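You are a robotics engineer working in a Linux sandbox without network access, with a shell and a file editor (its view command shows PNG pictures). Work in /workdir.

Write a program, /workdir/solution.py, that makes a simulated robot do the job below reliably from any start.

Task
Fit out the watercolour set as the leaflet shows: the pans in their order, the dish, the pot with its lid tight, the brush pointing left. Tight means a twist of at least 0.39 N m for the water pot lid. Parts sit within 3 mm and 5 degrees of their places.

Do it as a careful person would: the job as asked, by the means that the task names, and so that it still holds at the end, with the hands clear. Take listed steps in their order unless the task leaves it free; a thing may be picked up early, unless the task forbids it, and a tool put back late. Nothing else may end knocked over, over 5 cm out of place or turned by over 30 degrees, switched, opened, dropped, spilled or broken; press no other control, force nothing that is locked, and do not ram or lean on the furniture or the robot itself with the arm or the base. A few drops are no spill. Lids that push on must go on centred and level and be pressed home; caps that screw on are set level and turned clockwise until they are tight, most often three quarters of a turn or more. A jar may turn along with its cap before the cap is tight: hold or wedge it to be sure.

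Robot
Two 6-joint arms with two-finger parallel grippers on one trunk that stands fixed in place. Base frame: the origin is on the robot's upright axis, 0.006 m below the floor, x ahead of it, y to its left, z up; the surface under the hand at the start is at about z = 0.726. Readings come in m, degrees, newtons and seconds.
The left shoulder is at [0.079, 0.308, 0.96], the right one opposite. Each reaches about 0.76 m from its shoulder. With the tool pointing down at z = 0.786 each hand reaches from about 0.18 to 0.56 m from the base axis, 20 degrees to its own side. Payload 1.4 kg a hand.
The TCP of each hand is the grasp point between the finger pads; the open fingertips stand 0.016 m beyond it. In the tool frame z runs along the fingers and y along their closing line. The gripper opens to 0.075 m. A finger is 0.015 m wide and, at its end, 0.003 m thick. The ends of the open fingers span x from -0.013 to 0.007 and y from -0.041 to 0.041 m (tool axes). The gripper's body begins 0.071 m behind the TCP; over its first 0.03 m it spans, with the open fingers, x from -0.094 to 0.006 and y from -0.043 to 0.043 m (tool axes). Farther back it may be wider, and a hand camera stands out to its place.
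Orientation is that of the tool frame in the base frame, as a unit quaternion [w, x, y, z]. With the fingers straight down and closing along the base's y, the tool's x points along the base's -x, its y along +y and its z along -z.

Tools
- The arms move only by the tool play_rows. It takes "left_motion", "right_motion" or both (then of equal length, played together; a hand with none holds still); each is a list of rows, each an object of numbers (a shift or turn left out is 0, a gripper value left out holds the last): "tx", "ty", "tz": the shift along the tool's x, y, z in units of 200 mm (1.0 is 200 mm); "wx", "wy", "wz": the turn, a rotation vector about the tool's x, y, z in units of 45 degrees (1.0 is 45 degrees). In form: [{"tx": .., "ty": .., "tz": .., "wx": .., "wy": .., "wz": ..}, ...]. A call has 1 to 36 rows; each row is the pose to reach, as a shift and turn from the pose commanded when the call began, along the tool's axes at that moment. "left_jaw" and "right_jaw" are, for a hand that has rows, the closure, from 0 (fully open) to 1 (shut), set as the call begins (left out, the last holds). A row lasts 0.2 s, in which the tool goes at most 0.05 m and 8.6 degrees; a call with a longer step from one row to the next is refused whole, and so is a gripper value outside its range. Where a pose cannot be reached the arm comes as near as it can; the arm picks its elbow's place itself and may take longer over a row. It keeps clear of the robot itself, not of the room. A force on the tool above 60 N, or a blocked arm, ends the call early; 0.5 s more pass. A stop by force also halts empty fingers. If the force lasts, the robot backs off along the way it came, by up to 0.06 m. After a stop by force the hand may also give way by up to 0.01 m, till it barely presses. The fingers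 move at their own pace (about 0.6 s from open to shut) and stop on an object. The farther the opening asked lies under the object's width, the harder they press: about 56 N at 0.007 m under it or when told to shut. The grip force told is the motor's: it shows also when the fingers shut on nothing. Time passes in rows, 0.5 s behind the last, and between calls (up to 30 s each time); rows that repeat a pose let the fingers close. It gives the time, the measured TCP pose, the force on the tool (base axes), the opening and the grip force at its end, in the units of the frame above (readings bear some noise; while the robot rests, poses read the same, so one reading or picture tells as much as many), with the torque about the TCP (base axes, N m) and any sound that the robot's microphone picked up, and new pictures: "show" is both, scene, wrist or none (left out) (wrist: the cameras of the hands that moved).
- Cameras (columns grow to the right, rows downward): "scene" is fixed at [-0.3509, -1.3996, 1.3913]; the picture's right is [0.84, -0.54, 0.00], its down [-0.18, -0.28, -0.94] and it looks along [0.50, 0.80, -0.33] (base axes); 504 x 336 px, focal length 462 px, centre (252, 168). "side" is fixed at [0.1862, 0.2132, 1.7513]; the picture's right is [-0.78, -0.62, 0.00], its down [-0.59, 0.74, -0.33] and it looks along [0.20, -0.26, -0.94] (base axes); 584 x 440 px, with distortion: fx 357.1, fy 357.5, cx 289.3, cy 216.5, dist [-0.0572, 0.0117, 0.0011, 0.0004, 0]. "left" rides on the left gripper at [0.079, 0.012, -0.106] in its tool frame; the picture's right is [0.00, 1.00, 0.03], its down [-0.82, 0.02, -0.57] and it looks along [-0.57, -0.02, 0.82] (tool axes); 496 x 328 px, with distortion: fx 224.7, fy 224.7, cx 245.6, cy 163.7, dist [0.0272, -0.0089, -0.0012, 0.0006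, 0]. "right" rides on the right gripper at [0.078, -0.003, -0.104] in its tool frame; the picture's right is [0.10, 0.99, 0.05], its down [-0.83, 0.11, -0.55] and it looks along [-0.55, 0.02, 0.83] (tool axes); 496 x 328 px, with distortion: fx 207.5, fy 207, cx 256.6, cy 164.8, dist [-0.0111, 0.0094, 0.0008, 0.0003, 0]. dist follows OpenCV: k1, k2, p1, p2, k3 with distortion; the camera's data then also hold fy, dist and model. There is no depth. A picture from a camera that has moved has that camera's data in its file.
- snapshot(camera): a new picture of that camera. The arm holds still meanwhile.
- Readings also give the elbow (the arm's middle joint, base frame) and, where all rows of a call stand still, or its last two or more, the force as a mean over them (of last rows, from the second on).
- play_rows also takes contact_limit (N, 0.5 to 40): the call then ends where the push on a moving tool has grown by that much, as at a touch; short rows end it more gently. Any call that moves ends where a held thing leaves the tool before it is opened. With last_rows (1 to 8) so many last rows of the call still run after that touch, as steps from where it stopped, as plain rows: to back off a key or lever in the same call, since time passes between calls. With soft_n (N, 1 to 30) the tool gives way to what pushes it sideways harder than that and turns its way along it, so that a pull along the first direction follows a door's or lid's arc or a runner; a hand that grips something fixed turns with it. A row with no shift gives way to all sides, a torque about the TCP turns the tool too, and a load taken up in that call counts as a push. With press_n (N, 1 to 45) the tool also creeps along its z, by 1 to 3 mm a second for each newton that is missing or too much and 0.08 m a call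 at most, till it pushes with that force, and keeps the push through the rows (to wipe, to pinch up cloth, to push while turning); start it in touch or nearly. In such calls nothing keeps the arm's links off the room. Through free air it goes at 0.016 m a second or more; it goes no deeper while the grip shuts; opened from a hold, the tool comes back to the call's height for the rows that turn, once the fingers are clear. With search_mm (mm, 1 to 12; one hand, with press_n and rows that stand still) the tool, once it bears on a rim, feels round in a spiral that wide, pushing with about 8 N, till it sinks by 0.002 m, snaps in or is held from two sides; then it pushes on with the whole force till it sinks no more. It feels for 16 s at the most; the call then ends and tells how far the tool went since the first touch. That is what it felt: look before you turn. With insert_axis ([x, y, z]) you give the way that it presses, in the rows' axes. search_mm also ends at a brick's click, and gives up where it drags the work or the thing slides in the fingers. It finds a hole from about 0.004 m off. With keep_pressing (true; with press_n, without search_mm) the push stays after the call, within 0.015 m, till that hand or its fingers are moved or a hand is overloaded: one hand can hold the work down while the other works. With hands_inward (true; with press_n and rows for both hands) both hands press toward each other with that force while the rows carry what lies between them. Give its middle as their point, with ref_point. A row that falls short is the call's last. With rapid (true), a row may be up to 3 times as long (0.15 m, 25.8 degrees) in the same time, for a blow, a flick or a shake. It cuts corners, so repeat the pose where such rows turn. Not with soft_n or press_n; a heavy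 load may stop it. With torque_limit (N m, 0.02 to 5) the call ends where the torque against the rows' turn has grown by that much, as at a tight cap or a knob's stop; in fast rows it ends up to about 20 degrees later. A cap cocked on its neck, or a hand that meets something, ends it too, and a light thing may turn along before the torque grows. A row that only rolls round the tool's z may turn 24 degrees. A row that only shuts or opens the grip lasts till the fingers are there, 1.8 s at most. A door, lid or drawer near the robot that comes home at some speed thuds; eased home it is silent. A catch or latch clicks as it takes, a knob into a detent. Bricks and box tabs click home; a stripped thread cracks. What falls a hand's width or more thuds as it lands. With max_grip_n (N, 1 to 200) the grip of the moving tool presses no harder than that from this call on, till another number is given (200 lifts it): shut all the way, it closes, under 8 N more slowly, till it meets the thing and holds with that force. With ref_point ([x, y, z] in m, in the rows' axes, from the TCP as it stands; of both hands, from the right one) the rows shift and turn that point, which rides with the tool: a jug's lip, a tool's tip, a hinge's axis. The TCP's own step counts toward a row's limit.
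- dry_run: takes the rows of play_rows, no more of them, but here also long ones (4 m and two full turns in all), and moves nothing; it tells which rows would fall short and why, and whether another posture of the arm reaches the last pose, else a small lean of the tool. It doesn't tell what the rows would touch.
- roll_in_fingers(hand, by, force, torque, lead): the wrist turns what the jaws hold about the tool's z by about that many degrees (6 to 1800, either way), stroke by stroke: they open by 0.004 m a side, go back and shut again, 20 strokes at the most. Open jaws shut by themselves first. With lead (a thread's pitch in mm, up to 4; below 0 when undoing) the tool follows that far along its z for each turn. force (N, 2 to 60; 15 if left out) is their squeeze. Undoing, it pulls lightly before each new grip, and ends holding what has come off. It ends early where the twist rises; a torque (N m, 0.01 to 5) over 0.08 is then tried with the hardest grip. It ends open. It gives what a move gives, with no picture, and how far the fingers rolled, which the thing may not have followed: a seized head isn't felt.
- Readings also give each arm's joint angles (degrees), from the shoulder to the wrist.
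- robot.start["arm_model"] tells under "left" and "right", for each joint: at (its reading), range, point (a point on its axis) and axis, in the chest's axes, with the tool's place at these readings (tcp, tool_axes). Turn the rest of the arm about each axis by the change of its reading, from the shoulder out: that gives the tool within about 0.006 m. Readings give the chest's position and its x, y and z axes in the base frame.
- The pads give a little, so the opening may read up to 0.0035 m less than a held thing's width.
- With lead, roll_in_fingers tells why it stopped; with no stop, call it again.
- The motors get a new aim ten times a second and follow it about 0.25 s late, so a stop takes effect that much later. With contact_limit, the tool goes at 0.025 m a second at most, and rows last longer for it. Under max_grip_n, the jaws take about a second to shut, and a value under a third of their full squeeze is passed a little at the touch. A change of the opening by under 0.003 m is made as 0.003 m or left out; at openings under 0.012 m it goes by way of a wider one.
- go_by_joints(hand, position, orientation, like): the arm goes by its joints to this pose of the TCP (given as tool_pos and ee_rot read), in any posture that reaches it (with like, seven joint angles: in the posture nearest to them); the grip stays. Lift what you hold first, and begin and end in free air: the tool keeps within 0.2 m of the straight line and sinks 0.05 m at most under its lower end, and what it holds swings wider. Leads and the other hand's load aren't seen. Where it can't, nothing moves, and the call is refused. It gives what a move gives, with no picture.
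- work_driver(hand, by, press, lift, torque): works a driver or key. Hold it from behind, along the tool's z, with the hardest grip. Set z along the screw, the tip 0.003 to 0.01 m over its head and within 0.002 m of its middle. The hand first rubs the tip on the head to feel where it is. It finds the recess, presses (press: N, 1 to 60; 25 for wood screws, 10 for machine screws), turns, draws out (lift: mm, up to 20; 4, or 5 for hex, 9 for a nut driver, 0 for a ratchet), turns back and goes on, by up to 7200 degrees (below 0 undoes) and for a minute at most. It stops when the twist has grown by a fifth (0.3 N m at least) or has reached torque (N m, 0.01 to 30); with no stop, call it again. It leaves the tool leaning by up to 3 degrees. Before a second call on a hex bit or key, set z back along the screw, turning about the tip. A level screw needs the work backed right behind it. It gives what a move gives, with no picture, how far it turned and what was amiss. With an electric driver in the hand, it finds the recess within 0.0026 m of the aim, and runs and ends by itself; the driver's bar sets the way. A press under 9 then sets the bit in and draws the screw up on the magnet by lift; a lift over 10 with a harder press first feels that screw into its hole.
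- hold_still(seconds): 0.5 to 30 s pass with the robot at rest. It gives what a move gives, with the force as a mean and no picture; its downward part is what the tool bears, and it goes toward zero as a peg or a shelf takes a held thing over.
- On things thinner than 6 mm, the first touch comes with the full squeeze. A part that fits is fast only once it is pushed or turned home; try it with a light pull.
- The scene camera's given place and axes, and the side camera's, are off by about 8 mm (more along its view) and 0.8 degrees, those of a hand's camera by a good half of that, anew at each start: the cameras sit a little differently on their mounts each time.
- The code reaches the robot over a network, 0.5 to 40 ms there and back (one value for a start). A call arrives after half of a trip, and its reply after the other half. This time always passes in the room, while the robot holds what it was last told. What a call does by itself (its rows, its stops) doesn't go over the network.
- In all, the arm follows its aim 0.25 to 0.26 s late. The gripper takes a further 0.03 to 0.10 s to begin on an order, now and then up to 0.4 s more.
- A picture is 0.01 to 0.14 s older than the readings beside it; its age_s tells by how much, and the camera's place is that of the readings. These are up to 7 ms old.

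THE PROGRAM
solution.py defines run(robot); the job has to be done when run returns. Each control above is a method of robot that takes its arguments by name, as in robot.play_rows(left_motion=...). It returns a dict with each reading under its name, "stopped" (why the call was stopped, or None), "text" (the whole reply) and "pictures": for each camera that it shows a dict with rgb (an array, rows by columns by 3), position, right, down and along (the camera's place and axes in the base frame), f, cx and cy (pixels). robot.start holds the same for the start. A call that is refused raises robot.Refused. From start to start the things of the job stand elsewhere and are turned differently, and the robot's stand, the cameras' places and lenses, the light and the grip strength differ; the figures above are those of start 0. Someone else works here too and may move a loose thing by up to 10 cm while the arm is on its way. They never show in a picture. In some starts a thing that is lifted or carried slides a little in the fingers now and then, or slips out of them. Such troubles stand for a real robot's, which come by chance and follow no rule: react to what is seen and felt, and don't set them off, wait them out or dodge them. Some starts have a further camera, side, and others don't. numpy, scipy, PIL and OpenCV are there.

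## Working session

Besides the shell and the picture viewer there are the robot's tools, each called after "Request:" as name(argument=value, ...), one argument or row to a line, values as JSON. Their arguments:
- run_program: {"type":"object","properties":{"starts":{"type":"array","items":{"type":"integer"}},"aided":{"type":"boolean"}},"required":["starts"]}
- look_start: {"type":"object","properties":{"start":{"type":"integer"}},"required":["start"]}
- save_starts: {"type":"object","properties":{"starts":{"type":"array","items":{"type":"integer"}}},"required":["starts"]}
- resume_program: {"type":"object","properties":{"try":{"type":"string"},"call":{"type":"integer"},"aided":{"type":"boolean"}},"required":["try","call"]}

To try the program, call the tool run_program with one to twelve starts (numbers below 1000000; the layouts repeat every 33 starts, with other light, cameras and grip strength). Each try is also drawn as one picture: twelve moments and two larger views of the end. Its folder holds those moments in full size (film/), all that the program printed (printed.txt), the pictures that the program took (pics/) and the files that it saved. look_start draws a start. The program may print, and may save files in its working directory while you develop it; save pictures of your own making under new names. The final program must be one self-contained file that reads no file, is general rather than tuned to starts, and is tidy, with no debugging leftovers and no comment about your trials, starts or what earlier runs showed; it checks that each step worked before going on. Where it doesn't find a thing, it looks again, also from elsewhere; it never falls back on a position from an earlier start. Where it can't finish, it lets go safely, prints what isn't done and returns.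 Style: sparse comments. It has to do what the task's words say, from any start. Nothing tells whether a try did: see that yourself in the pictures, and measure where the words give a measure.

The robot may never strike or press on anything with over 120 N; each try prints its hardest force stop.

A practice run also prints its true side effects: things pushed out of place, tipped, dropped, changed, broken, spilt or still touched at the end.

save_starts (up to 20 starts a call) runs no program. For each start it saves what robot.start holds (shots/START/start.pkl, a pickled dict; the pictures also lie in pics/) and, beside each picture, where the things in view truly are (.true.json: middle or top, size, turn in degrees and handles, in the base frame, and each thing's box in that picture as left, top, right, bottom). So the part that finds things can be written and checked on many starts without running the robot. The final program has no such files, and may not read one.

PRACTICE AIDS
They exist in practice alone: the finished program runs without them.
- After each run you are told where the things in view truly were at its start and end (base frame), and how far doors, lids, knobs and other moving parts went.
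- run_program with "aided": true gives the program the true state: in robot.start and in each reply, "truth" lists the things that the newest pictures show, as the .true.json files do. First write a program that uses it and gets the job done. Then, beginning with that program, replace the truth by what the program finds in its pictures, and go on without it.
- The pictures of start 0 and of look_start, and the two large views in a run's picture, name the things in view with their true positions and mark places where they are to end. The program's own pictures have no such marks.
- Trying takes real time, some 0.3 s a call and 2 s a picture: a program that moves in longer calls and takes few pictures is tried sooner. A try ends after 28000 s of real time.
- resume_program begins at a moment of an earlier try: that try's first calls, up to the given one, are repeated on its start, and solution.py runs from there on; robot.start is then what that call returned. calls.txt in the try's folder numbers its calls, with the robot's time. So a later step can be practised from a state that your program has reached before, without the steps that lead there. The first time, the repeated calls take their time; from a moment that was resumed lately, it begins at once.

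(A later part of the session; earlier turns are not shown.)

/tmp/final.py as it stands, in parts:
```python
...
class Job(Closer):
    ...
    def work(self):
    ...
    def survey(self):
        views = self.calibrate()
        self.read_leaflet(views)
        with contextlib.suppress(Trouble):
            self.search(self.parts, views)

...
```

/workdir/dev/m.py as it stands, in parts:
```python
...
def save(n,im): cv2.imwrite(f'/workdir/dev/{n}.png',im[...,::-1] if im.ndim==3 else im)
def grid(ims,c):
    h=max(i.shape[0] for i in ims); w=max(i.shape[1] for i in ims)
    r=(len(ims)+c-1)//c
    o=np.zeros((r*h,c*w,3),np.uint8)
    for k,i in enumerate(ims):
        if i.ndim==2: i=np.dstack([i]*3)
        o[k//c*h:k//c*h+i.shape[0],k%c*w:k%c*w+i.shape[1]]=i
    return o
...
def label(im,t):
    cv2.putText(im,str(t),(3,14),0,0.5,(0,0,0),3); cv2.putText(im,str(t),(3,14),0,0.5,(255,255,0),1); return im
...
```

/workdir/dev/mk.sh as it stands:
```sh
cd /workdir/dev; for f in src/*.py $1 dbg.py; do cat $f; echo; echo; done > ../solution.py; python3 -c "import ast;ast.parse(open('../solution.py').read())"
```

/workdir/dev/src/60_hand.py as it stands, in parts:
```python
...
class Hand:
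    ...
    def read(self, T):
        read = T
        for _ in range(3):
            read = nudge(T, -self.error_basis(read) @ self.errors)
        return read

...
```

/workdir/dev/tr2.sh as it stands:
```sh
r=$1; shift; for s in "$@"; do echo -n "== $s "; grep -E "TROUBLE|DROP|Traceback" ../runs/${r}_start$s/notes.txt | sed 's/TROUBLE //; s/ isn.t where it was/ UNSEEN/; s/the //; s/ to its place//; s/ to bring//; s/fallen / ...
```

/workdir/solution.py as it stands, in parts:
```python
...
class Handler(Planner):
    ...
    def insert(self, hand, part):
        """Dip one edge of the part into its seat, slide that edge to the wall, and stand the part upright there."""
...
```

View /workdir/runs/036_start27/film.png

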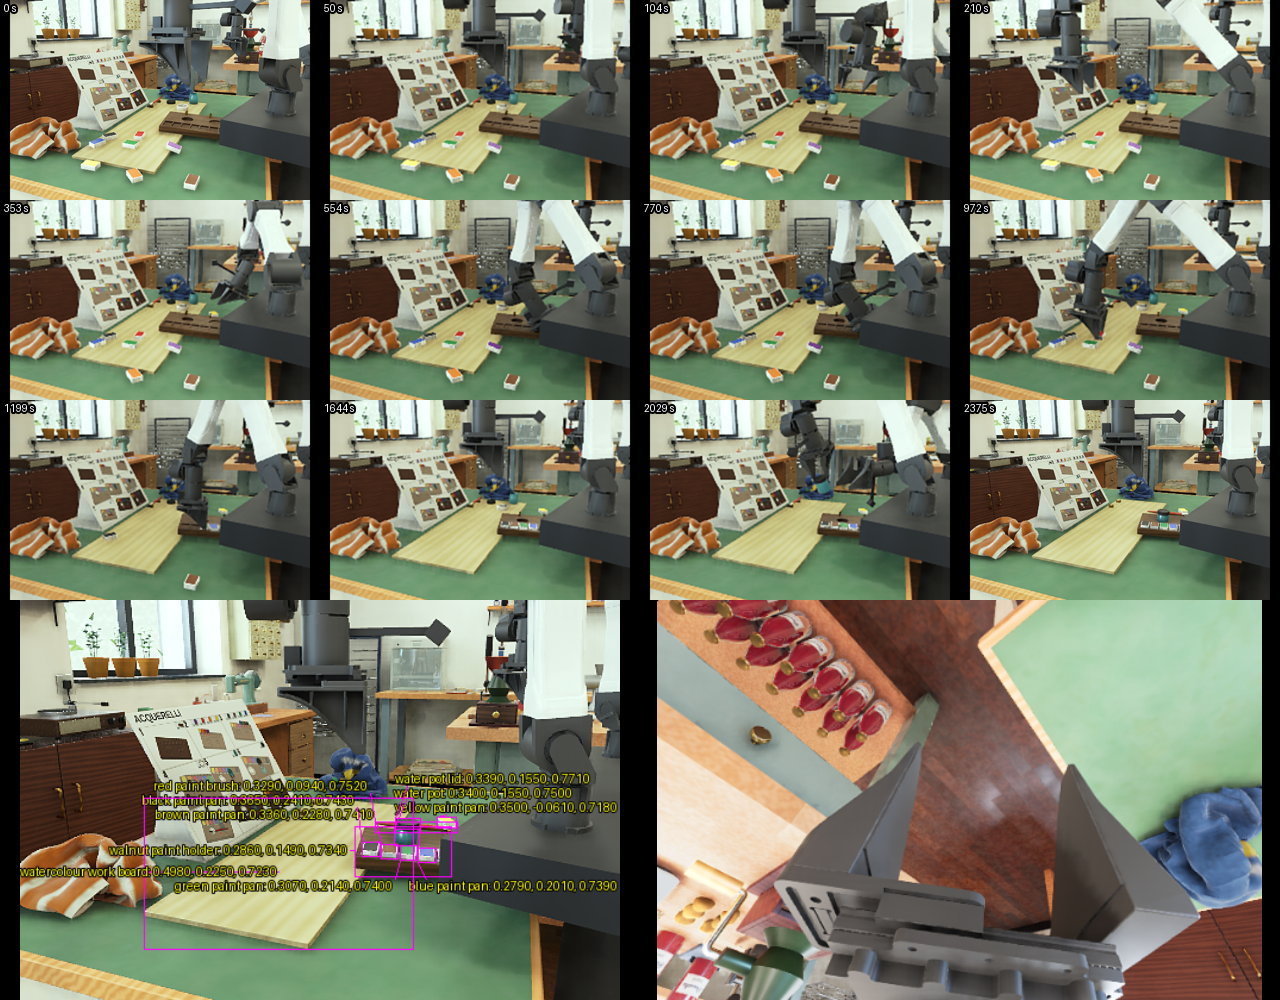

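```bash
cp /workdir/solution.py /workdir/dev/solution_v1.py; cd /workdir/dev; cat > /tmp/t44.py <<'E'
import sys,os,time; sys.path.insert(0,'/workdir/dev')
exec(open('/workdir/dev/m.py').read())
d='/workdir/runs/036_start27/'
fs=sorted(glob.glob(d+'pics/*.png'),key=lambda f:int(os.path.basename(f).split('_')[0]))
print(len(fs),[os.path.basename(f) for f in fs[60:72]])
calls=[l.split() for l in open(d+'calls.txt')]
snaps=[c for c in calls if c[-1]=='snapshot']; print(len(snaps))
sel=[int(a) for a in sys.argv[1:]] or range(100,300,10)
save('a',grid([label(cv2.resize(cv2.imread(fs[i])[...,::-1],None,fx=.62,fy=.62,interpolation=cv2.INTER_AREA),'%d %s %s'%(i,os.path.basename(fs[i])[:-4],snaps[i-4][1] if i-4<len(snaps) else '')) for i in sel],4))
E
python3 /tmp/t44.py; cat src/60_hand.py | sed -n 1,265p
```

```text
656 ['152_right.png', '155_right.png', '157_right.png', '159_right.png', '163_right.png', '165_right.png', '167_right.png', '170_right.png', '174_left.png', '177_left.png', '179_left.png', '181_left.png']
652
# ---------------------------------------------------------------- hands

OPEN = 0.075
ROW_UNITS = np.repeat([0.2, 45 * DEG], 3)
# How far an arm's errors may go: trunk turn, joint zeros, sag, tool turn, base shift, stretch of the workspace.
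ERROR_SPREAD = np.r_[np.r_[[1.8] * 3, 1.8, 1.2, 1.2, 3, 1.6, 1.6, 0.3, 0.5, 2, 1.5, [0.2] * 3] * DEG,
                     [4 * MM] * 3, [0.4 * MM] * 9]
# Friction makes each joint trail its command by its drag. After a run-up it is known to which side.
DRAG = np.array([0.03, 0.22, 0.13, 0.53, 0.43, 0.53]) * DEG
RUN_UP = np.array([-0.1, 1.05, 0.3, -1.35, -1.3, -1.45]) * DEG


class Trouble(Exception):
    """A step didn't work out."""


class Hand:
    """One arm. Poses are true poses: the readings corrected by the errors learnt from the pictures."""

    def __init__(self, robot, name):
        self.robot, self.name, self.reply = robot, name, robot.start
        chest = pose(np.array(robot.start["chest axes"], float).T, robot.start["chest position"])
        self.chain = Chain(robot.start["arm_model"][name], chest)
        self.side = np.sign(self.chain.base[1])
        self.errors, self.lead = np.zeros(len(ERROR_SPREAD)), np.zeros(6)
        self.command, self.aim, self.sense = self.reading, self.reading, np.zeros(6)
        self.mount = self.told_mount = inv(self.reading) @ View(robot.start["pictures"][name]).T
        self.carried, self.white, self.partner = {}, 230.0, None
        self.trunk = [(shift(0, 0, self.chain.base[2] - 0.095), np.array([0.16, 0.44, 0.036]), False),
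                      (shift(self.chain.base), np.array([0.068, 0.068, 0.13]), True)]
        self.home = self.polar(30, 0.25, 0.97, 0)

    @property
    def reading(self):
        return pose(from_quaternion(self.reply[self.name + "_ee_rot"]), self.reply[self.name + "_tool_pos"])

    @property
    def gap(self):
        return self.reply[self.name + "_finger_gap"]

    @property
    def T(self):
        return self.true(self.reading)

    def error_basis(self, read):
        q = self.chain.solve(read)[0]
        _, joints, axes = self.chain.walk(q)
        about = lambda axes, points: np.hstack([np.cross(axes, read[:3, 3] - points), axes]).T
        J = about(axes, joints)
        lever = np.sum(np.cross(EZ, apply(read, [-0.02, 0, -0.1]) - joints) * axes, 1) / 0.1
        place = (read[:3, 3] - [0.4, 0.15 * self.side, 0.8]) / 0.1
        return np.hstack([about(np.eye(3), self.chain.base * EZ), J, (J * lever)[:, 1:5],
                          about(read[:3, :3].T, read[:3, 3]), np.eye(6, 3), np.kron(np.eye(6, 3), place)])

    def true(self, read):
        return nudge(read, self.error_basis(read) @ self.errors)

    def read(self, T):
        read = T
        for _ in range(3):
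            read = nudge(T, -self.error_basis(read) @ self.errors)
        return read

    def spare(self, read, gap):
        """How much nearer to the trunk the hand may come."""
        return clearance(apply(read, self.body(gap)), self.trunk, 0.012)

    def room(self, T, gap=OPEN):
        """The room (radians) to the nearest limit, be it a joint's or the trunk."""
        rough = self.chain.solve(T)[1]
        if rough < -0.5:
            return rough
        read = self.read(T)
        spare = self.spare(read, gap)
        return min(self.chain.solve(read)[1], max(10 * spare, 2.5 * spare))

    def bearing(self, p):
        return np.arctan2(p[1] - self.chain.base[1], p[0] - self.chain.base[0])

    def facing(self, p, pitch=0.0, roll=0.0):
        """The tool at p, pointing down, leaning outward by pitch and rolled about its own axis."""
        return pose(rot(EZ * self.bearing(p)) @ rot(-EY * pitch) @ rot(EZ * roll) @ DOWN, p)

    def polar(self, bearing, radius, z, pitch):
        """A pose by its bearing (degrees, outward of straight ahead) and distance from the arm's base."""
        x, y, _ = self.chain.base + radius * rot(EZ * bearing * DEG * self.side)[:, 0]
        return self.facing((x, y, z), pitch * DEG)

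    def aimed(self, target, distance, roll=0, pitch=0):
        """A pose from which the camera sees the target clear of the fingers, or None."""
        back = shift(-self.mount[:3, 3] - distance * unit([-0.3, 0, 0.95]))
        for more in (*range(0, 50, 5), *range(-5, -50, -5)):
            T = self.facing(target, (pitch + more) * DEG, roll * DEG) @ back
            eye = (T @ self.mount)[:2, 3]
            clear = eye[0] > 0.16 and norm(eye - self.chain.base[:2]) > 0.13 and T[2, 3] > target[2] + 0.06
            if clear and self.room(T) > 5 * DEG:
                return T
        return None

    def raised(self, T, by):
        """T lifted, and drawn in as far as the reach demands."""
        inward = -rot(EZ * self.bearing(T[:3, 3]))[:, 0]
        read = self.read(shift(EZ * by) @ T)
        reached = (back for back in np.arange(0, 0.3, 2 * MM) if self.chain.solve(shift(inward * back) @ read)[1] > DEG)
        return shift(EZ * by + inward * next(reached, 0)) @ T

    def play(self, reads, opening=None, **options):
        """Command these readings, one a row, swerving ahead of the trunk where need be."""
        gap, swerves = max(self.gap, opening or 0), [shift(x, 0, 0) for x in np.arange(0, 0.04, 2 * MM)]
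        reads = [next((S @ read for S in swerves if self.spare(S @ read, gap) > 0), read) for read in reads]
        reads = [row for a, b in zip([self.command] + reads, reads) for row in self.between(a, b, 0.04, 8.3 * DEG)]
        if opening is not None:
            options[self.name + "_jaw"] = float(np.clip(1 - opening / OPEN, 0, 1))
        for first in range(0, len(reads), 36):
            steps = [np.round(gap_between(np.eye(4), inv(self.command) @ read) / ROW_UNITS, 3)
                     for read in reads[first:first + 36]]
            rows = [dict(zip(("tx", "ty", "tz", "wx", "wy", "wz"), step.tolist())) for step in steps]
            self.reply = self.robot.play_rows(**{self.name + "_motion": rows}, **options)
            self.command = self.command @ nudge(np.eye(4), steps[-1] * ROW_UNITS)
            short = "out of reach" in self.reply["text"]
            astray = norm(gap_between(self.command, self.reading)[:3]) > (0.02 if short else 0.035)
            why = self.reply["stopped"] or astray and "it fell short"
            # A stop makes the robot forget what the idle hand was told, too.
            for hand in [self.partner] * bool(self.reply["stopped"]) + [self] * bool(why or short):
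                hand.settle(self.reply)
            if why:
                raise Trouble("%s hand: %s" % (self.name, why))

    def settle(self, reply):
        """After a move that was cut short, make the commanded pose a known one again."""
        self.reply = reply
        self.command, like = self.reading, np.zeros(7)
        like[self.chain.used] = self.chain.solve(self.command)[0] / DEG
        with contextlib.suppress(self.robot.Refused):
            self.reply = self.robot.go_by_joints(hand=self.name, position=self.command[:3, 3].tolist(),
                                                 orientation=to_quaternion(self.command).tolist(), like=like.tolist())

    def between(self, A, B, pace, rate=7.5 * DEG):
        d = gap_between(A, B)
        n = int(max(1, np.ceil(norm(d[:3]) / pace), np.ceil(norm(d[3:]) / rate)))
        return [nudge(A, d * (i + 1) / n) for i in range(n)]

    def arc(self, start, goal):
        """Rows from one reading to another by way of the joints, with the height changing evenly."""
        q0, q1 = self.chain.solve(start)[0], self.chain.solve(goal)[0]
        path = []
        for t in np.linspace(0, 1, 81)[1:-1]:
            A = self.chain.walk(q0 + (q1 - q0) * t)[0]
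            level = shift(0, 0, start[2, 3] + (goal[2, 3] - start[2, 3]) * t - A[2, 3]) @ A
            path.append(level if self.chain.solve(level)[1] > 0 else A)
        path.append(goal)
        rows = [start]
        for here, ahead in zip(path, path[1:] + [None]):
            d = None if ahead is None else gap_between(rows[-1], ahead)
            if d is None or norm(d[:3]) > 0.03 or norm(d[3:]) > 7.5 * DEG:
                rows += self.between(rows[-1], here, 0.035)
        return rows

    def step(self, d, pace=0.006):
        """Shift the command by d."""
        goal = self.chain.nearest(self.read(self.raised(shift(d) @ self.true(self.command), 0)))
        self.play(self.between(self.command, goal, pace) + [goal])

    def command_for(self, T, more=0):
        return self.chain.nearest(self.read(nudge(T, self.lead)), DRAG * self.sense + more)

    def move(self, T, opening=None):
        """Go exactly to a pose nearby, in free air."""
        self.aim, self.sense = T, np.sign(RUN_UP)
        above, goal = self.command_for(T, -RUN_UP), self.command_for(T)
        rows = self.between(self.command, above, 7 * MM, 3 * DEG) + [above] + self.between(above, goal, 2 * MM) + [goal]
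        self.play(rows, opening)
        most = spread(2.5, 0.8)
        note('miss', gap_between(self.T, T) / U, 'lead', self.lead / U, 'trail', (self.chain.solve(self.command)[0] - self.chain.solve(self.reading)[0]) / DEG)
        self.lead = np.clip(self.lead + 0.35 * np.clip(gap_between(self.T, T), -most, most), -most, most)

    def creep(self, T, opening=None):
        """Go straight on from an exact move, slowly enough for a touch."""
        turning = self.chain.solve(self.read(T))[0] - self.chain.solve(self.read(self.aim))[0]
        self.sense = np.where(np.abs(turning) > 0.1 * DEG, np.sign(turning), self.sense)
        path, self.aim = self.between(self.aim, T, 0.9 * MM, 1.2 * DEG), T
        self.play([self.command_for(A) for A in path + [T]], opening)

    def set_jaw(self, opening, rows=3, **options):
        self.play([self.command] * rows, opening, **options)

    def look(self):
        """A picture taken at rest."""
        for _ in range(3):
            view = View(self.robot.snapshot(camera=self.name)["pictures"][self.name])
            if norm(gap_between(view.T, self.reading @ self.told_mount)[:3]) < 0.4 * MM:
                break
            self.play([self.command] * 2)
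        view.hand, view.reading, view.gap = self, self.reading, self.gap
        view.eye, view.grazing, view.found = None, [], {}
        return self.locate(view)

    @functools.lru_cache(64)
    def body(self, gap):
        """Points on fingers, gripper, wrist and camera, in the tool's frame."""
        points = []
        for z in (16, 13, 9, 4, -2, -9, -17, -26, -35, -44, -53, -64):
            thick = np.interp(-z, -FINGER_OUTER[:, 2], FINGER_OUTER[:, 1])
            back = np.interp(-z, -FINGER_INNER[1:, 2], FINGER_INNER[1:, 0])
            across = [side * (gap / 2 / MM + t) for side in (-1, 1) for t in (0, thick)]
            points += itertools.product(np.linspace(back, 6.5, 4), across, [z])
        points += itertools.product(np.linspace(-94, 8, 5), np.linspace(-48, 48, 5), (-66, -100))
        points += itertools.product((-80, -8), (-38, 38), (-140, -195))
        camera = apply(self.told_mount, np.array(list(itertools.product((-20, -7, 7, 20), (-9, 9), (-18, 0)))) * MM)
        return np.vstack([np.array(points) * MM, camera])

    def locate(self, view):
        view.tool = self.true(view.reading)
        view.T = view.tool @ self.mount
        view.free[:] = 1
        blank_gripper(view, view.tool, view.gap + 6 * MM * bool(self.carried))
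        return view

    def learn_mount(self, views):
        """Find how the camera sits from the fingers' outline, which stays sharp in the mean of the views."""
        view = View(dict(self.robot.start["pictures"][self.name], rgb=np.mean([v.rgb for v in views], 0)))
        view.T = self.mount
        model = finger_shape(np.mean([v.gap for v in views]))
        moves = np.array(list(itertools.product(np.arange(-12, 13) * MM, repeat=3)))
        T = shift(moves[sweep(view, model, np.eye(4), moves).argmax()])
        fit = fit_pose(view, lambda eye: model, T, np.r_[[4 * MM] * 3, [0.3 * DEG] * 3])
        if fit.support > 0.7:
            self.mount = inv(fit.T) @ self.mount
        self.white = np.median([v.white for v in views])


def learn_errors(hands, views, holder, board, k):
    """Fit both arms' errors, the poses of holder and board and the set's scale to what the views saw of them."""
    views = [view for view in views if view.eye is not None or view.grazing]
    bases = [view.hand.error_basis(view.reading) * ERROR_SPREAD for view in views]
    units = np.r_[[MM] * 3, [DEG] * 3]
    level = 0.1 * DEG if slope(holder) < 1.3 * DEG and any(view.grazing for view in views) else 2 * DEG

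    def unpack(x):
        return (nudge(holder, x[:6] * units), nudge(board, np.r_[x[6:9], 0, 0, x[9]] * units), MM * (1 + x[10] / 100),
                dict(zip(hands, x[11:].reshape(len(hands), -1))))

    def misfit(x):
        H, B, scale, errors = unpack(x)
        one_trunk = (errors[hands[0]] - errors[hands[1]])[:3] * 6
        out = [x[11:], one_trunk, [x[10] / 3], x[6:10] / 50, H[:2, 2] / level]
        for view, basis in zip(views, bases):
            tool = nudge(view.reading, basis @ errors[view.hand])
            if view.eye is not None:
                d = gap_between(tool, H @ pose(view.eye, view.eye[:3, 3] * scale) @ inv(view.hand.mount))
                d /= units * np.repeat([0.9, 0.2], 3) * max(1, norm(view.eye[:3, 3]) / 250) ** 2
                out.append(d / (1 + d @ d / 25) ** 0.4)
            if view.grazing:
                rays, points, tangents = map(np.array, zip(*view.grazing))
                C = inv(B) @ tool @ view.hand.mount
                sight = points * scale - C[:3, 3]
                d = np.sum(unit(np.cross(rays @ C[:3, :3].T, tangents)) * unit(sight), 1) / 0.005
                out.append(d / (1 + d * d / 6) ** 0.4)
        return np.concatenate(out)

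    x = np.concatenate([np.zeros(10), [(k / MM - 1) * 100]] + [hand.errors / ERROR_SPREAD for hand in hands])
    holder, board, k, errors = unpack(least_squares(misfit, x, max_nfev=15, ftol=1e-3).x)
    for hand in hands:
        hand.errors = errors[hand] * ERROR_SPREAD
    return holder, board, k
```

View /workdir/dev/a.png

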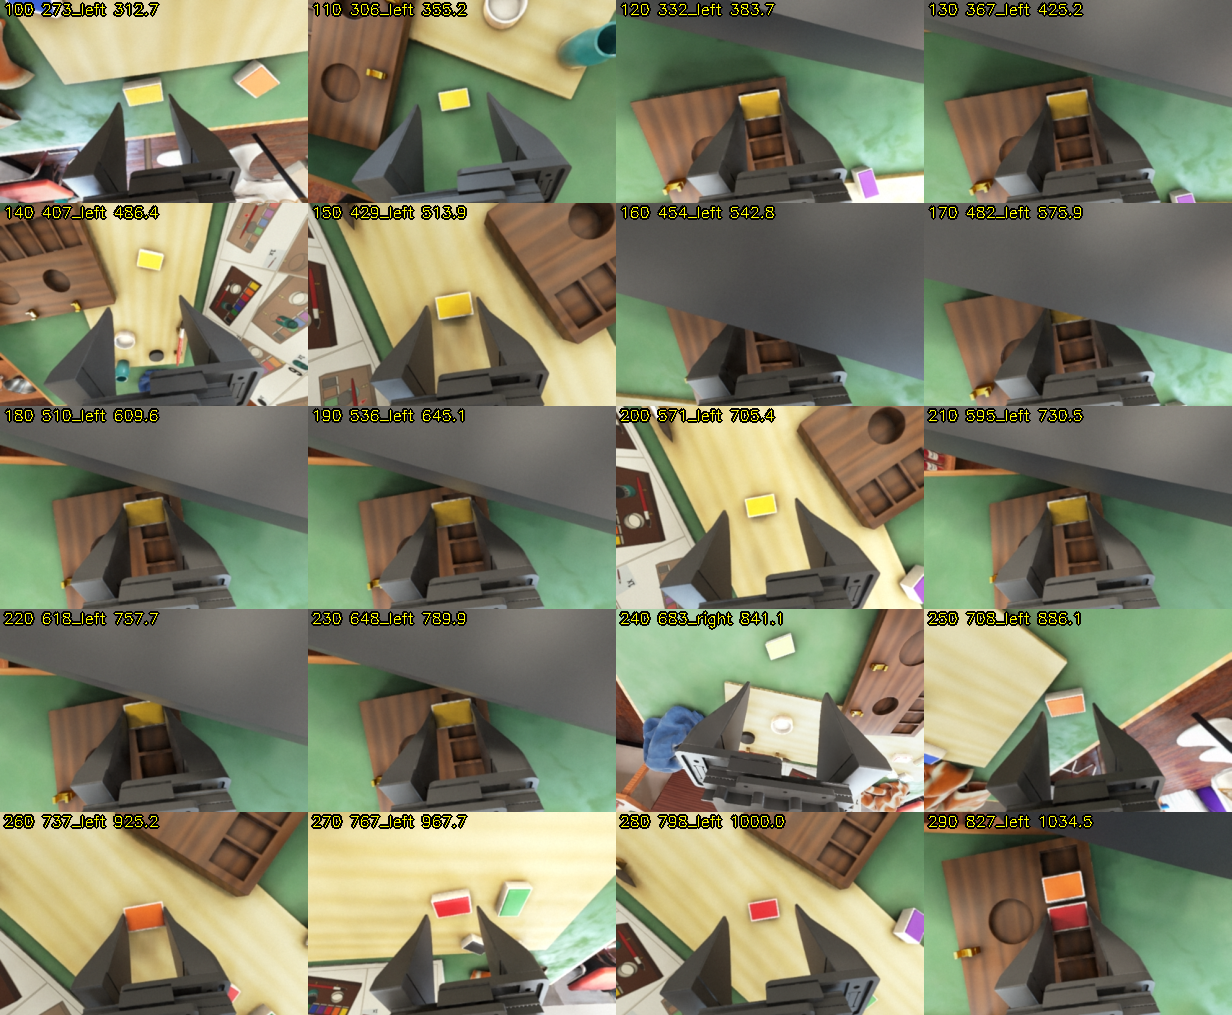

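```bash
cd /workdir/dev; cat > exp15.py <<'E'
def run(robot):
    job = Job(robot)
    job.survey()
    nxt = job.next_part
    job.next_part = lambda: (p if (p := nxt()) is job.pans[0] and p.failures < 2 else None)
    job.work()
E
sh mk.sh exp15.py; cat /tmp/t27.py | cut -c1-200 | head -20
```

```text
import sys,os; sys.path.insert(0,'/workdir/dev')
from m import *
for run in sys.argv[1:]:
    st,L=recs(run); last=None; o=[]
    for i,r in enumerate(L):
        t=next((t for t in r['reply'].get('truth',[]) if os.environ.get('W','holder') in t['name']),None)
        if t:
            c=np.array(t['centre'][:2])*1000
            if last is None: last=c
            if norm(c-last)>3: o.append('#%d %s %s'%(i,r.get('follow',[{'name':''}])[0]['name'][:6],(c-last).round().astype(int))); last=c
    print(run,*o); del st,L
```

Request:
run_program(
  starts=[27,60],
  aided=true,
)

```text
start 27: the program ran to its end; ended at 407 s after 312 calls; force stops 0; side effects: none; picture: runs/037_start27/film.png
truly, at the start (base frame, m): walnut paint holder middle [0.336, 0.178, 0.735], turned 20.0 degrees; yellow paint pan middle [0.449, 0.586, 0.718], turned 108.0 degrees; orange paint pan middle [0.323, 0.558, 0.718], turned 63.0 degrees; red paint pan middle [0.458, 0.376, 0.727], turned -155.0 degrees; purple paint pan middle [0.321, 0.383, 0.726], turned -66.0 degrees; blue paint pan middle [0.527, 0.494, 0.727], turned -5.0 degrees; green paint pan middle [0.437, 0.443, 0.727], turned 103.0 degrees; brown paint pan middle [0.196, 0.502, 0.718], turned 14.0 degrees; black paint pan middle [0.533, 0.436, 0.727], turned 159.0 degrees; mixing dish middle [0.504, 0.023, 0.729], turned 6.0 degrees; water pot middle [0.512, -0.093, 0.744], turned -34.0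 degrees; red paint brush middle [0.652, 0.031, 0.735], turned -75.0 degrees; water pot lid middle [0.604, -0.035, 0.726], turned 91.0 degrees; small blue t-shirt middle [0.689, -0.211, 0.746], its own corners (two of the hem, then the upper outer ends) [[0.623, -0.227, 0.713], [0.677, -0.213, 0.713], [0.741, -0.294, 0.713], [0.613, -0.146, 0.717]], the middle of its top edge [0.78, -0.193, 0.713], 21% lying open
truly, at the end (base frame, m): walnut paint holder middle [0.331, 0.173, 0.735], turned 20.0 degrees; yellow paint pan middle [0.209, 0.182, 0.735], turned -160.0 degrees; orange paint pan middle [0.323, 0.558, 0.718], turned 63.0 degrees; red paint pan middle [0.458, 0.376, 0.727], turned -155.0 degrees; purple paint pan middle [0.321, 0.383, 0.725], turned -66.0 degrees; blue paint pan middle [0.527, 0.494, 0.727], turned -5.0 degrees; green paint pan middle [0.437, 0.443, 0.727], turned 103.0 degrees; brown paint pan middle [0.196, 0.502, 0.718], turned 14.0 degrees; black paint pan middle [0.533, 0.436, 0.727], turned 159.0 degrees; mixing dish middle [0.504, 0.023, 0.729], turned 6.0 degrees; water pot middle [0.512, -0.093, 0.744], turned -34.0 degrees; red paint brush middle [0.652, 0.031, 0.735], turned -75.0 degrees; water pot lid middle [0.604, -0.035, 0.726], turned 91.0 degrees; watercolour work board middle [0.498, 0.225, 0.723], turned -75.0 degrees

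start 60: the program ran to its end; ended at 409 s after 327 calls; force stops 0; side effects: none; picture: runs/037_start60/film.png
truly, at the start (base frame, m): walnut paint holder middle [0.336, 0.178, 0.735], turned 20.0 degrees; yellow paint pan middle [0.449, 0.586, 0.718], turned 108.0 degrees; orange paint pan middle [0.323, 0.558, 0.718], turned 63.0 degrees; red paint pan middle [0.458, 0.376, 0.727], turned -155.0 degrees; purple paint pan middle [0.321, 0.383, 0.726], turned -66.0 degrees; blue paint pan middle [0.527, 0.494, 0.727], turned -5.0 degrees; green paint pan middle [0.437, 0.443, 0.727], turned 103.0 degrees; brown paint pan middle [0.196, 0.502, 0.718], turned 14.0 degrees; black paint pan middle [0.533, 0.436, 0.727], turned 159.0 degrees; mixing dish middle [0.504, 0.023, 0.729], turned 6.0 degrees; water pot middle [0.512, -0.093, 0.744], turned -34.0 degrees; red paint brush middle [0.652, 0.031, 0.735], turned -75.0 degrees; water pot lid middle [0.604, -0.035, 0.726], turned 91.0 degrees; watercolour work board middle [0.498, 0.225, 0.723], turned -75.0 degrees; small blue t-shirt middle [0.689, -0.211, 0.746], its own corners (two of the hem, then the upper outer ends) [[0.623, -0.227, 0.713], [0.677, -0.213, 0.713], [0.741, -0.294, 0.713], [0.613, -0.146, 0.717]], the middle of its top edge [0.78, -0.193, 0.713], 21% lying open; orange tea towel middle [0.67, 0.573, 0.736], its own corners [[0.674, 0.541, 0.712], [0.65, 0.6, 0.712], [0.641, 0.591, 0.734], [0.697, 0.555, 0.712]], 23% lying open
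truly, at the end (base frame, m): walnut paint holder middle [0.331, 0.175, 0.735], turned 21.0 degrees; yellow paint pan middle [0.209, 0.181, 0.735], turned 21.0 degrees; orange paint pan middle [0.323, 0.558, 0.718], turned 63.0 degrees; red paint pan middle [0.458, 0.376, 0.727], turned -155.0 degrees; purple paint pan middle [0.321, 0.383, 0.725], turned -66.0 degrees; blue paint pan middle [0.527, 0.494, 0.727], turned -5.0 degrees; green paint pan middle [0.437, 0.443, 0.727], turned 103.0 degrees; brown paint pan middle [0.196, 0.502, 0.718], turned 14.0 degrees; black paint pan middle [0.533, 0.436, 0.727], turned 159.0 degrees; mixing dish middle [0.504, 0.023, 0.729], turned 6.0 degrees; water pot middle [0.512, -0.093, 0.744], turned -34.0 degrees; red paint brush middle [0.652, 0.031, 0.735], turned -75.0 degrees; water pot lid middle [0.604, -0.035, 0.726], turned 91.0 degrees; watercolour work board middle [0.498, 0.225, 0.723], turned -75.0 degrees
```

```bash
cd /workdir/dev; cp solution_v1.py /workdir/solution.py; md5sum /workdir/solution.py; for s in 27 60; do grep -v " miss \|assign\|reach" /workdir/runs/037_start$s/notes.txt | sed 's/np.float64//; s/array//g; s/\(\.[0-9][0-9]\)[0-9]*/\1/g; s/[()]//g' | grep "plan\|entry\|TRY\|DONE\|AT \|holder\|CALL\|stage\|TROUBLE" | cut -c1-130 | tail -32; echo; done; sed -i 's/fx=.62,fy=.62/fx=.64,fy=.64/' /tmp/t44.py; python3 /tmp/t44.py 114 116 118 120 122 123 124 126 128 130 131 132 133 134 135 136
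```

```text
00f813df96b2d13c3540aa61cc06fa9b  /workdir/solution.py
#39 plan yellow pan 2.63 0.00 inf 1.13 left pitch 10 width 42.5 [364.33 4.69 722.51]
#44 plan yellow pan 1.93 0.80 1.13 1.13 left pitch 30 width 42.5 False
#48 entry [-1 -1 0] 0.55 [ 0.3 6.69 inf 13.03]
#49 holder 0.97 0.96 173 [ 0.34 0.07 -0.02 -0.69 -0.41 0.28]
#50 holder 0.91 0.87 159 [ 0.86 -0.02 -0.87 -0.39 0.16 -0.36]
#50 AT [ -0.18 2.7 8.84 7.78 -10.98 0.43] F [-1.3, -0.1, 2.1]
#51 holder 0.92 0.88 163 [-0.44 -0.21 0.51 0.14 -0.06 0.02]
#51 AT [ 2.65 2. 8.32 6.91 -10.88 -0.11] F [-1.4, -0.7, 1.8]
#51 TRY yellow pan [-1 -1 0] off [ 0.98 0.14 -0.83]
#51 stage [1.57 2. 1.15] -1.63
#51 stage [-2.6 -2.05 0.32] -3.81
#51 stage [-6.25 -5.11 3.23] -2.49
#51 stage [-10.47 -8.19 3.88] -2.61
#51 stage [-9.47 -7.69 5.18] -0.51
#52 holder 0.95 0.93 154 [-4.81 -4.59 1.26 1.15 0. 0.46]
#52 AT [ 0.26 0.61 -2.49 -0.81 1.68 0.09] F [-2.8, -0.7, 1.5]
#52 DONE True
#53 holder 0.95 0.92 194 [-5.38 -4.92 1.02 0.48 0.18 -0.29]

#39 plan yellow pan 2.65 0.00 inf 1.14 left pitch 10 width 42.4 [312.63 -39.43 720.79]
#44 plan yellow pan 1.95 0.80 1.14 1.14 left pitch 30 width 42.4 False
#48 entry [-1 -1 0] 0.37 [ 6.45 6.9 inf 12.65]
#49 holder 0.92 0.89 152 [ 1.29 0.23 0.74 -0.84 -0.65 0.03]
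#50 holder 0.88 0.84 156 [ 0.36 -0.02 -0.27 -0.06 0.14 0.09]
#50 AT [ 0.9 2.68 8.79 6.92 -10.94 -0.29] F [-3.9, -0.4, 2.9]
#50 TRY yellow pan [-1 -1 0] off [-0.79 0.81 -0.35]
#50 stage [2.31 1.2 1.4 ] -1.43
#50 stage [-2.47 -0.9 1.02] -3.11
#50 stage [-4.8 -2.5 2.87] -3
#50 stage [-8. -5.1 3.48] -3.29
#50 stage [-8.35 -4.84 4.32] -1.77
#51 holder 0.97 0.94 160 [-5.23 -3.35 1.55 1.24 0.25 1. ]
#51 AT [ 0.21 0.39 -3.72 -0.92 1.63 -0.3 ] F [-3.7, -1.4, 2.9]
#51 DONE True
#52 holder 0.96 0.92 199 [-5.27 -4. 1.38 0.81 0.5 1.07]

656 ['152_right.png', '155_right.png', '157_right.png', '159_right.png', '163_right.png', '165_right.png', '167_right.png', '170_right.png', '174_left.png', '177_left.png', '179_left.png', '181_left.png']
652
```

View /workdir/dev/a.png

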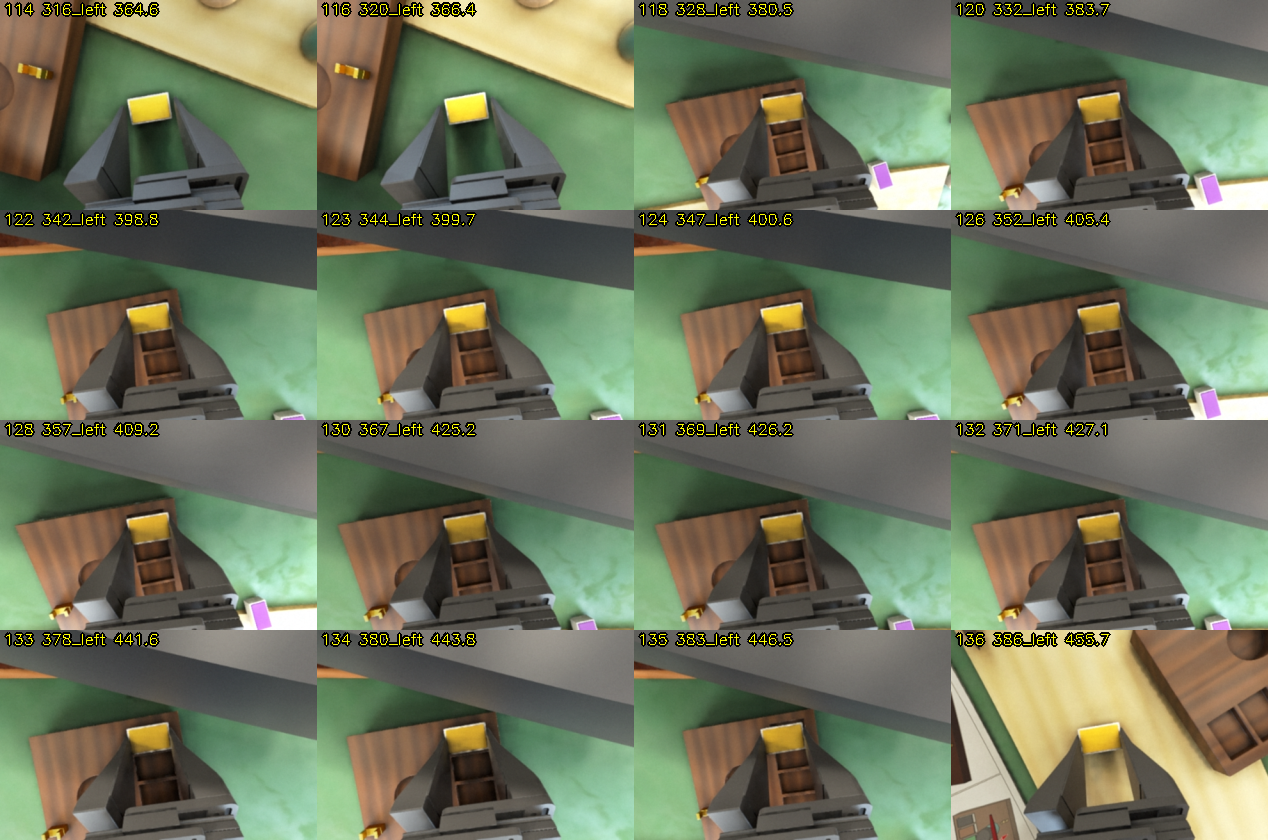

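```bash
cd /workdir/dev; sed -n 1,22p src/40_shapes.py | cut -c1-150; grep -n "def holder_shape" -A24 src/40_shapes.py | cut -d- -f2- | cut -c1-160; sed -n 36,66p src/70_bench.py; grep -n "holder_at_first" src/*.py | cut -c1-190; sed -n 176,188p src/70_bench.py
```

```text
# ---------------------------------------------------------------- shapes (mm, at scale 1)

FINGER_OUTER = np.array([[6.3, 2.3, 16], [6.4, 3.4, 10], [6.7, 5.07, 0], [6.85, 6.23, -8], [7, 7.75, -14],
                         [7.2, 12.24, -25], [7.5, 17.33, -38], [7.7, 21, -48], [7.7, 22, -64]])
FINGER_INNER = np.array([[6.3, 0, 16], [-5.4, 0, 16], [-9.4, 0, 12], [-19.6, 0, 0], [-28.2, 0, -14],
                         [-37.4, 0, -28], [-60, 0, -45], [-95, 0, -52]])

HOLDER_X, HOLDER_Y, HOLDER_Z = 135.0, 84.75, 21.0
POCKET_PITCH, POCKET_X, POCKET_Y, POCKET_ROW = 31.87, 14.0, 21.72, 50.15
DISH_SEAT, DISH_SEAT_R = (-53.1, -17.4), 26.7
POT_SEAT, POT_SEAT_R = (53.1, -17.4), 21.8
CRADLE_XS, CRADLE_Y, CRADLE_Z = (-27.1, 65.7), -68.55, 13.5
BRASSIER, BROWNER = np.array([0.2, 0.6, -0.7]), np.array([0.8, -1.2, -0.1])


def finger_outlines(gap):
    for side in (-1, 1):
        yield side, *[(part + [0, gap / 2 / MM, 0]) * [1, side, 1] for part in (FINGER_OUTER, FINGER_INNER)]


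def finger_shape(gap):
    parts = []
49:def holder_shape(eye, k):
    """The holder's frame lies in its top face, with the pockets toward +y and the dish toward -x."""
    top = rectangle((0, 0, 0), HOLDER_X, HOLDER_Y, ANY, 2.5, 20, 3)
    wall = facing(top, eye / k)
    foot = top[wall > 0.03]
    foot[:, 2], foot[:, 9:12], foot[:, 12] = -HOLDER_Z, BROWNER, 21
    top[wall > 0, 9:12] = LIGHTER
    parts = [top[(wall < 0.02) | (wall > 0.25)], foot]
    parts += [rectangle(pocket_middle(i), POCKET_X, POCKET_Y, DARKER, 5, i, 3) for i in range(8)]
    parts += [ring((*DISH_SEAT, 0), DISH_SEAT_R, DARKER, 54, 8), ring((*POT_SEAT, 0), POT_SEAT_R, DARKER, 48, 9)]
    for x, side in itertools.product(CRADLE_XS, (-1, 1)):
        floor, post = np.array([x + 4 * side, CRADLE_Y, 7.6]), np.array([x, CRADLE_Y + 9.5 * side, CRADLE_Z])
        post = line(post - 3 * EX, post + 3 * EX, -side * EY, BRASSIER, 1.2, 10)
        parts += [line(floor - 5 * EY, floor + 5 * EY, -side * EX, BRASSIER, 1.5, 10), post[facing(post, eye / k) < 0.05]]
    return scaled(parts, k)


WHITER, TEALER = np.array([0.25, 0.2, 0.55]), np.array([-1.0, 0.3, 0.6])
PAN_X, PAN_Y, PAN_Z = 13.52, 21.22, 13.6
DISH_R, DISH_Z = 26.04, 17.36
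LID_R, LID_Z = 21.6, 12.53
POT_R, POT_Z, JAR_Z = 21.22, 48.2, 52.0
DISH_PROFILE = np.array([[0.5, DISH_R], [16.5, 25.8]])  # depth under the top, radius
LID_PROFILE = np.array([[0.3, LID_R], [LID_Z, LID_R]])
POT_PROFILE = np.array([[0.1, 17.8], [8, 17], [17, POT_R], [45, 21]])

    def inside(self, slab, half, p):
        """How far inside the outline of the board or the holder a point lies."""
        return np.min(np.array(half) * self.k - np.abs(apply(inv(slab), p)[..., :2]), -1)

    def on_board(self, p):
        return self.inside(self.board, (BOARD_X, BOARD_Y), p)

    def on_holder(self, p):
        return self.inside(self.holder, (HOLDER_X, HOLDER_Y), p)

    def ground(self, p):
        if self.on_holder(p) > 0:
            return self.holder[2, 3]
        return self.board[2, 3] if self.on_board(p) > 0 else self.table

    def level(self, part, p):
        """The height of the part's frame when it lies at p. The brush starts out on two rests."""
        raised = part is self.brush and self.on_rests and (part.T is None or norm(p[:2] - part.T[:2, 3]) < 0.025)
        return self.ground(p) + (REST_Z if raised else part.height) * self.k

    def boxes(self, *without):
        """All that a hand must keep clear of."""
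        k, without = self.k, [part.upright for part in without]
        slab = lambda T, *half: (T @ shift(0, 0, -half[2] * k), np.array(half) * k, False)
        fixed = [slab(shift(0, 0, self.table), 2000, 2000, 100), slab(self.board, BOARD_X, BOARD_Y, 20),
                 slab(self.holder, HOLDER_X, HOLDER_Y, 20), slab(self.sheet @ shift(0.07, 0.1, 0.01), 260, 190, 50),
                 slab(self.board @ shift(0.07, -BOARD_Y * k - 0.14, 0.08), 100, 80, 50),
                 *self.hands[0].trunk, self.hands[1].trunk[1]]
        fixed += [slab(self.holder @ shift(np.array([x, CRADLE_Y, CRADLE_Z]) * k), 5, 10, 7) for x in CRADLE_XS]
        return fixed + [part.as_it_lies.box(part.T, k) for part in self.parts if part.T is not None and part not in without]
src/70_bench.py:26:        self.holder, self.holder_at_first, self.board, self.k = None, None, None, MM
src/70_bench.py:186:        self.board, self.holder_at_first = board, self.holder
src/85_handle.py:307:        back = (inv(self.holder) @ self.holder_at_first @ part.seat(k) - part.seat(k))[:3, 3]
                keep(view, fit if whole_holder(fit) else None)
                views.append(view)
        learn(np.eye(4))
        board = find_board(views, self.holder[2, 3] - HOLDER_Z * self.k, self.k)
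        if board is None:
            raise Trouble("the work board wasn't found")
        for _ in range(2):
            for view in views:
                view.grazing = board_rays(view, board, self.k)
            board = learn(board)
        self.board, self.holder_at_first = board, self.holder
        return views
```

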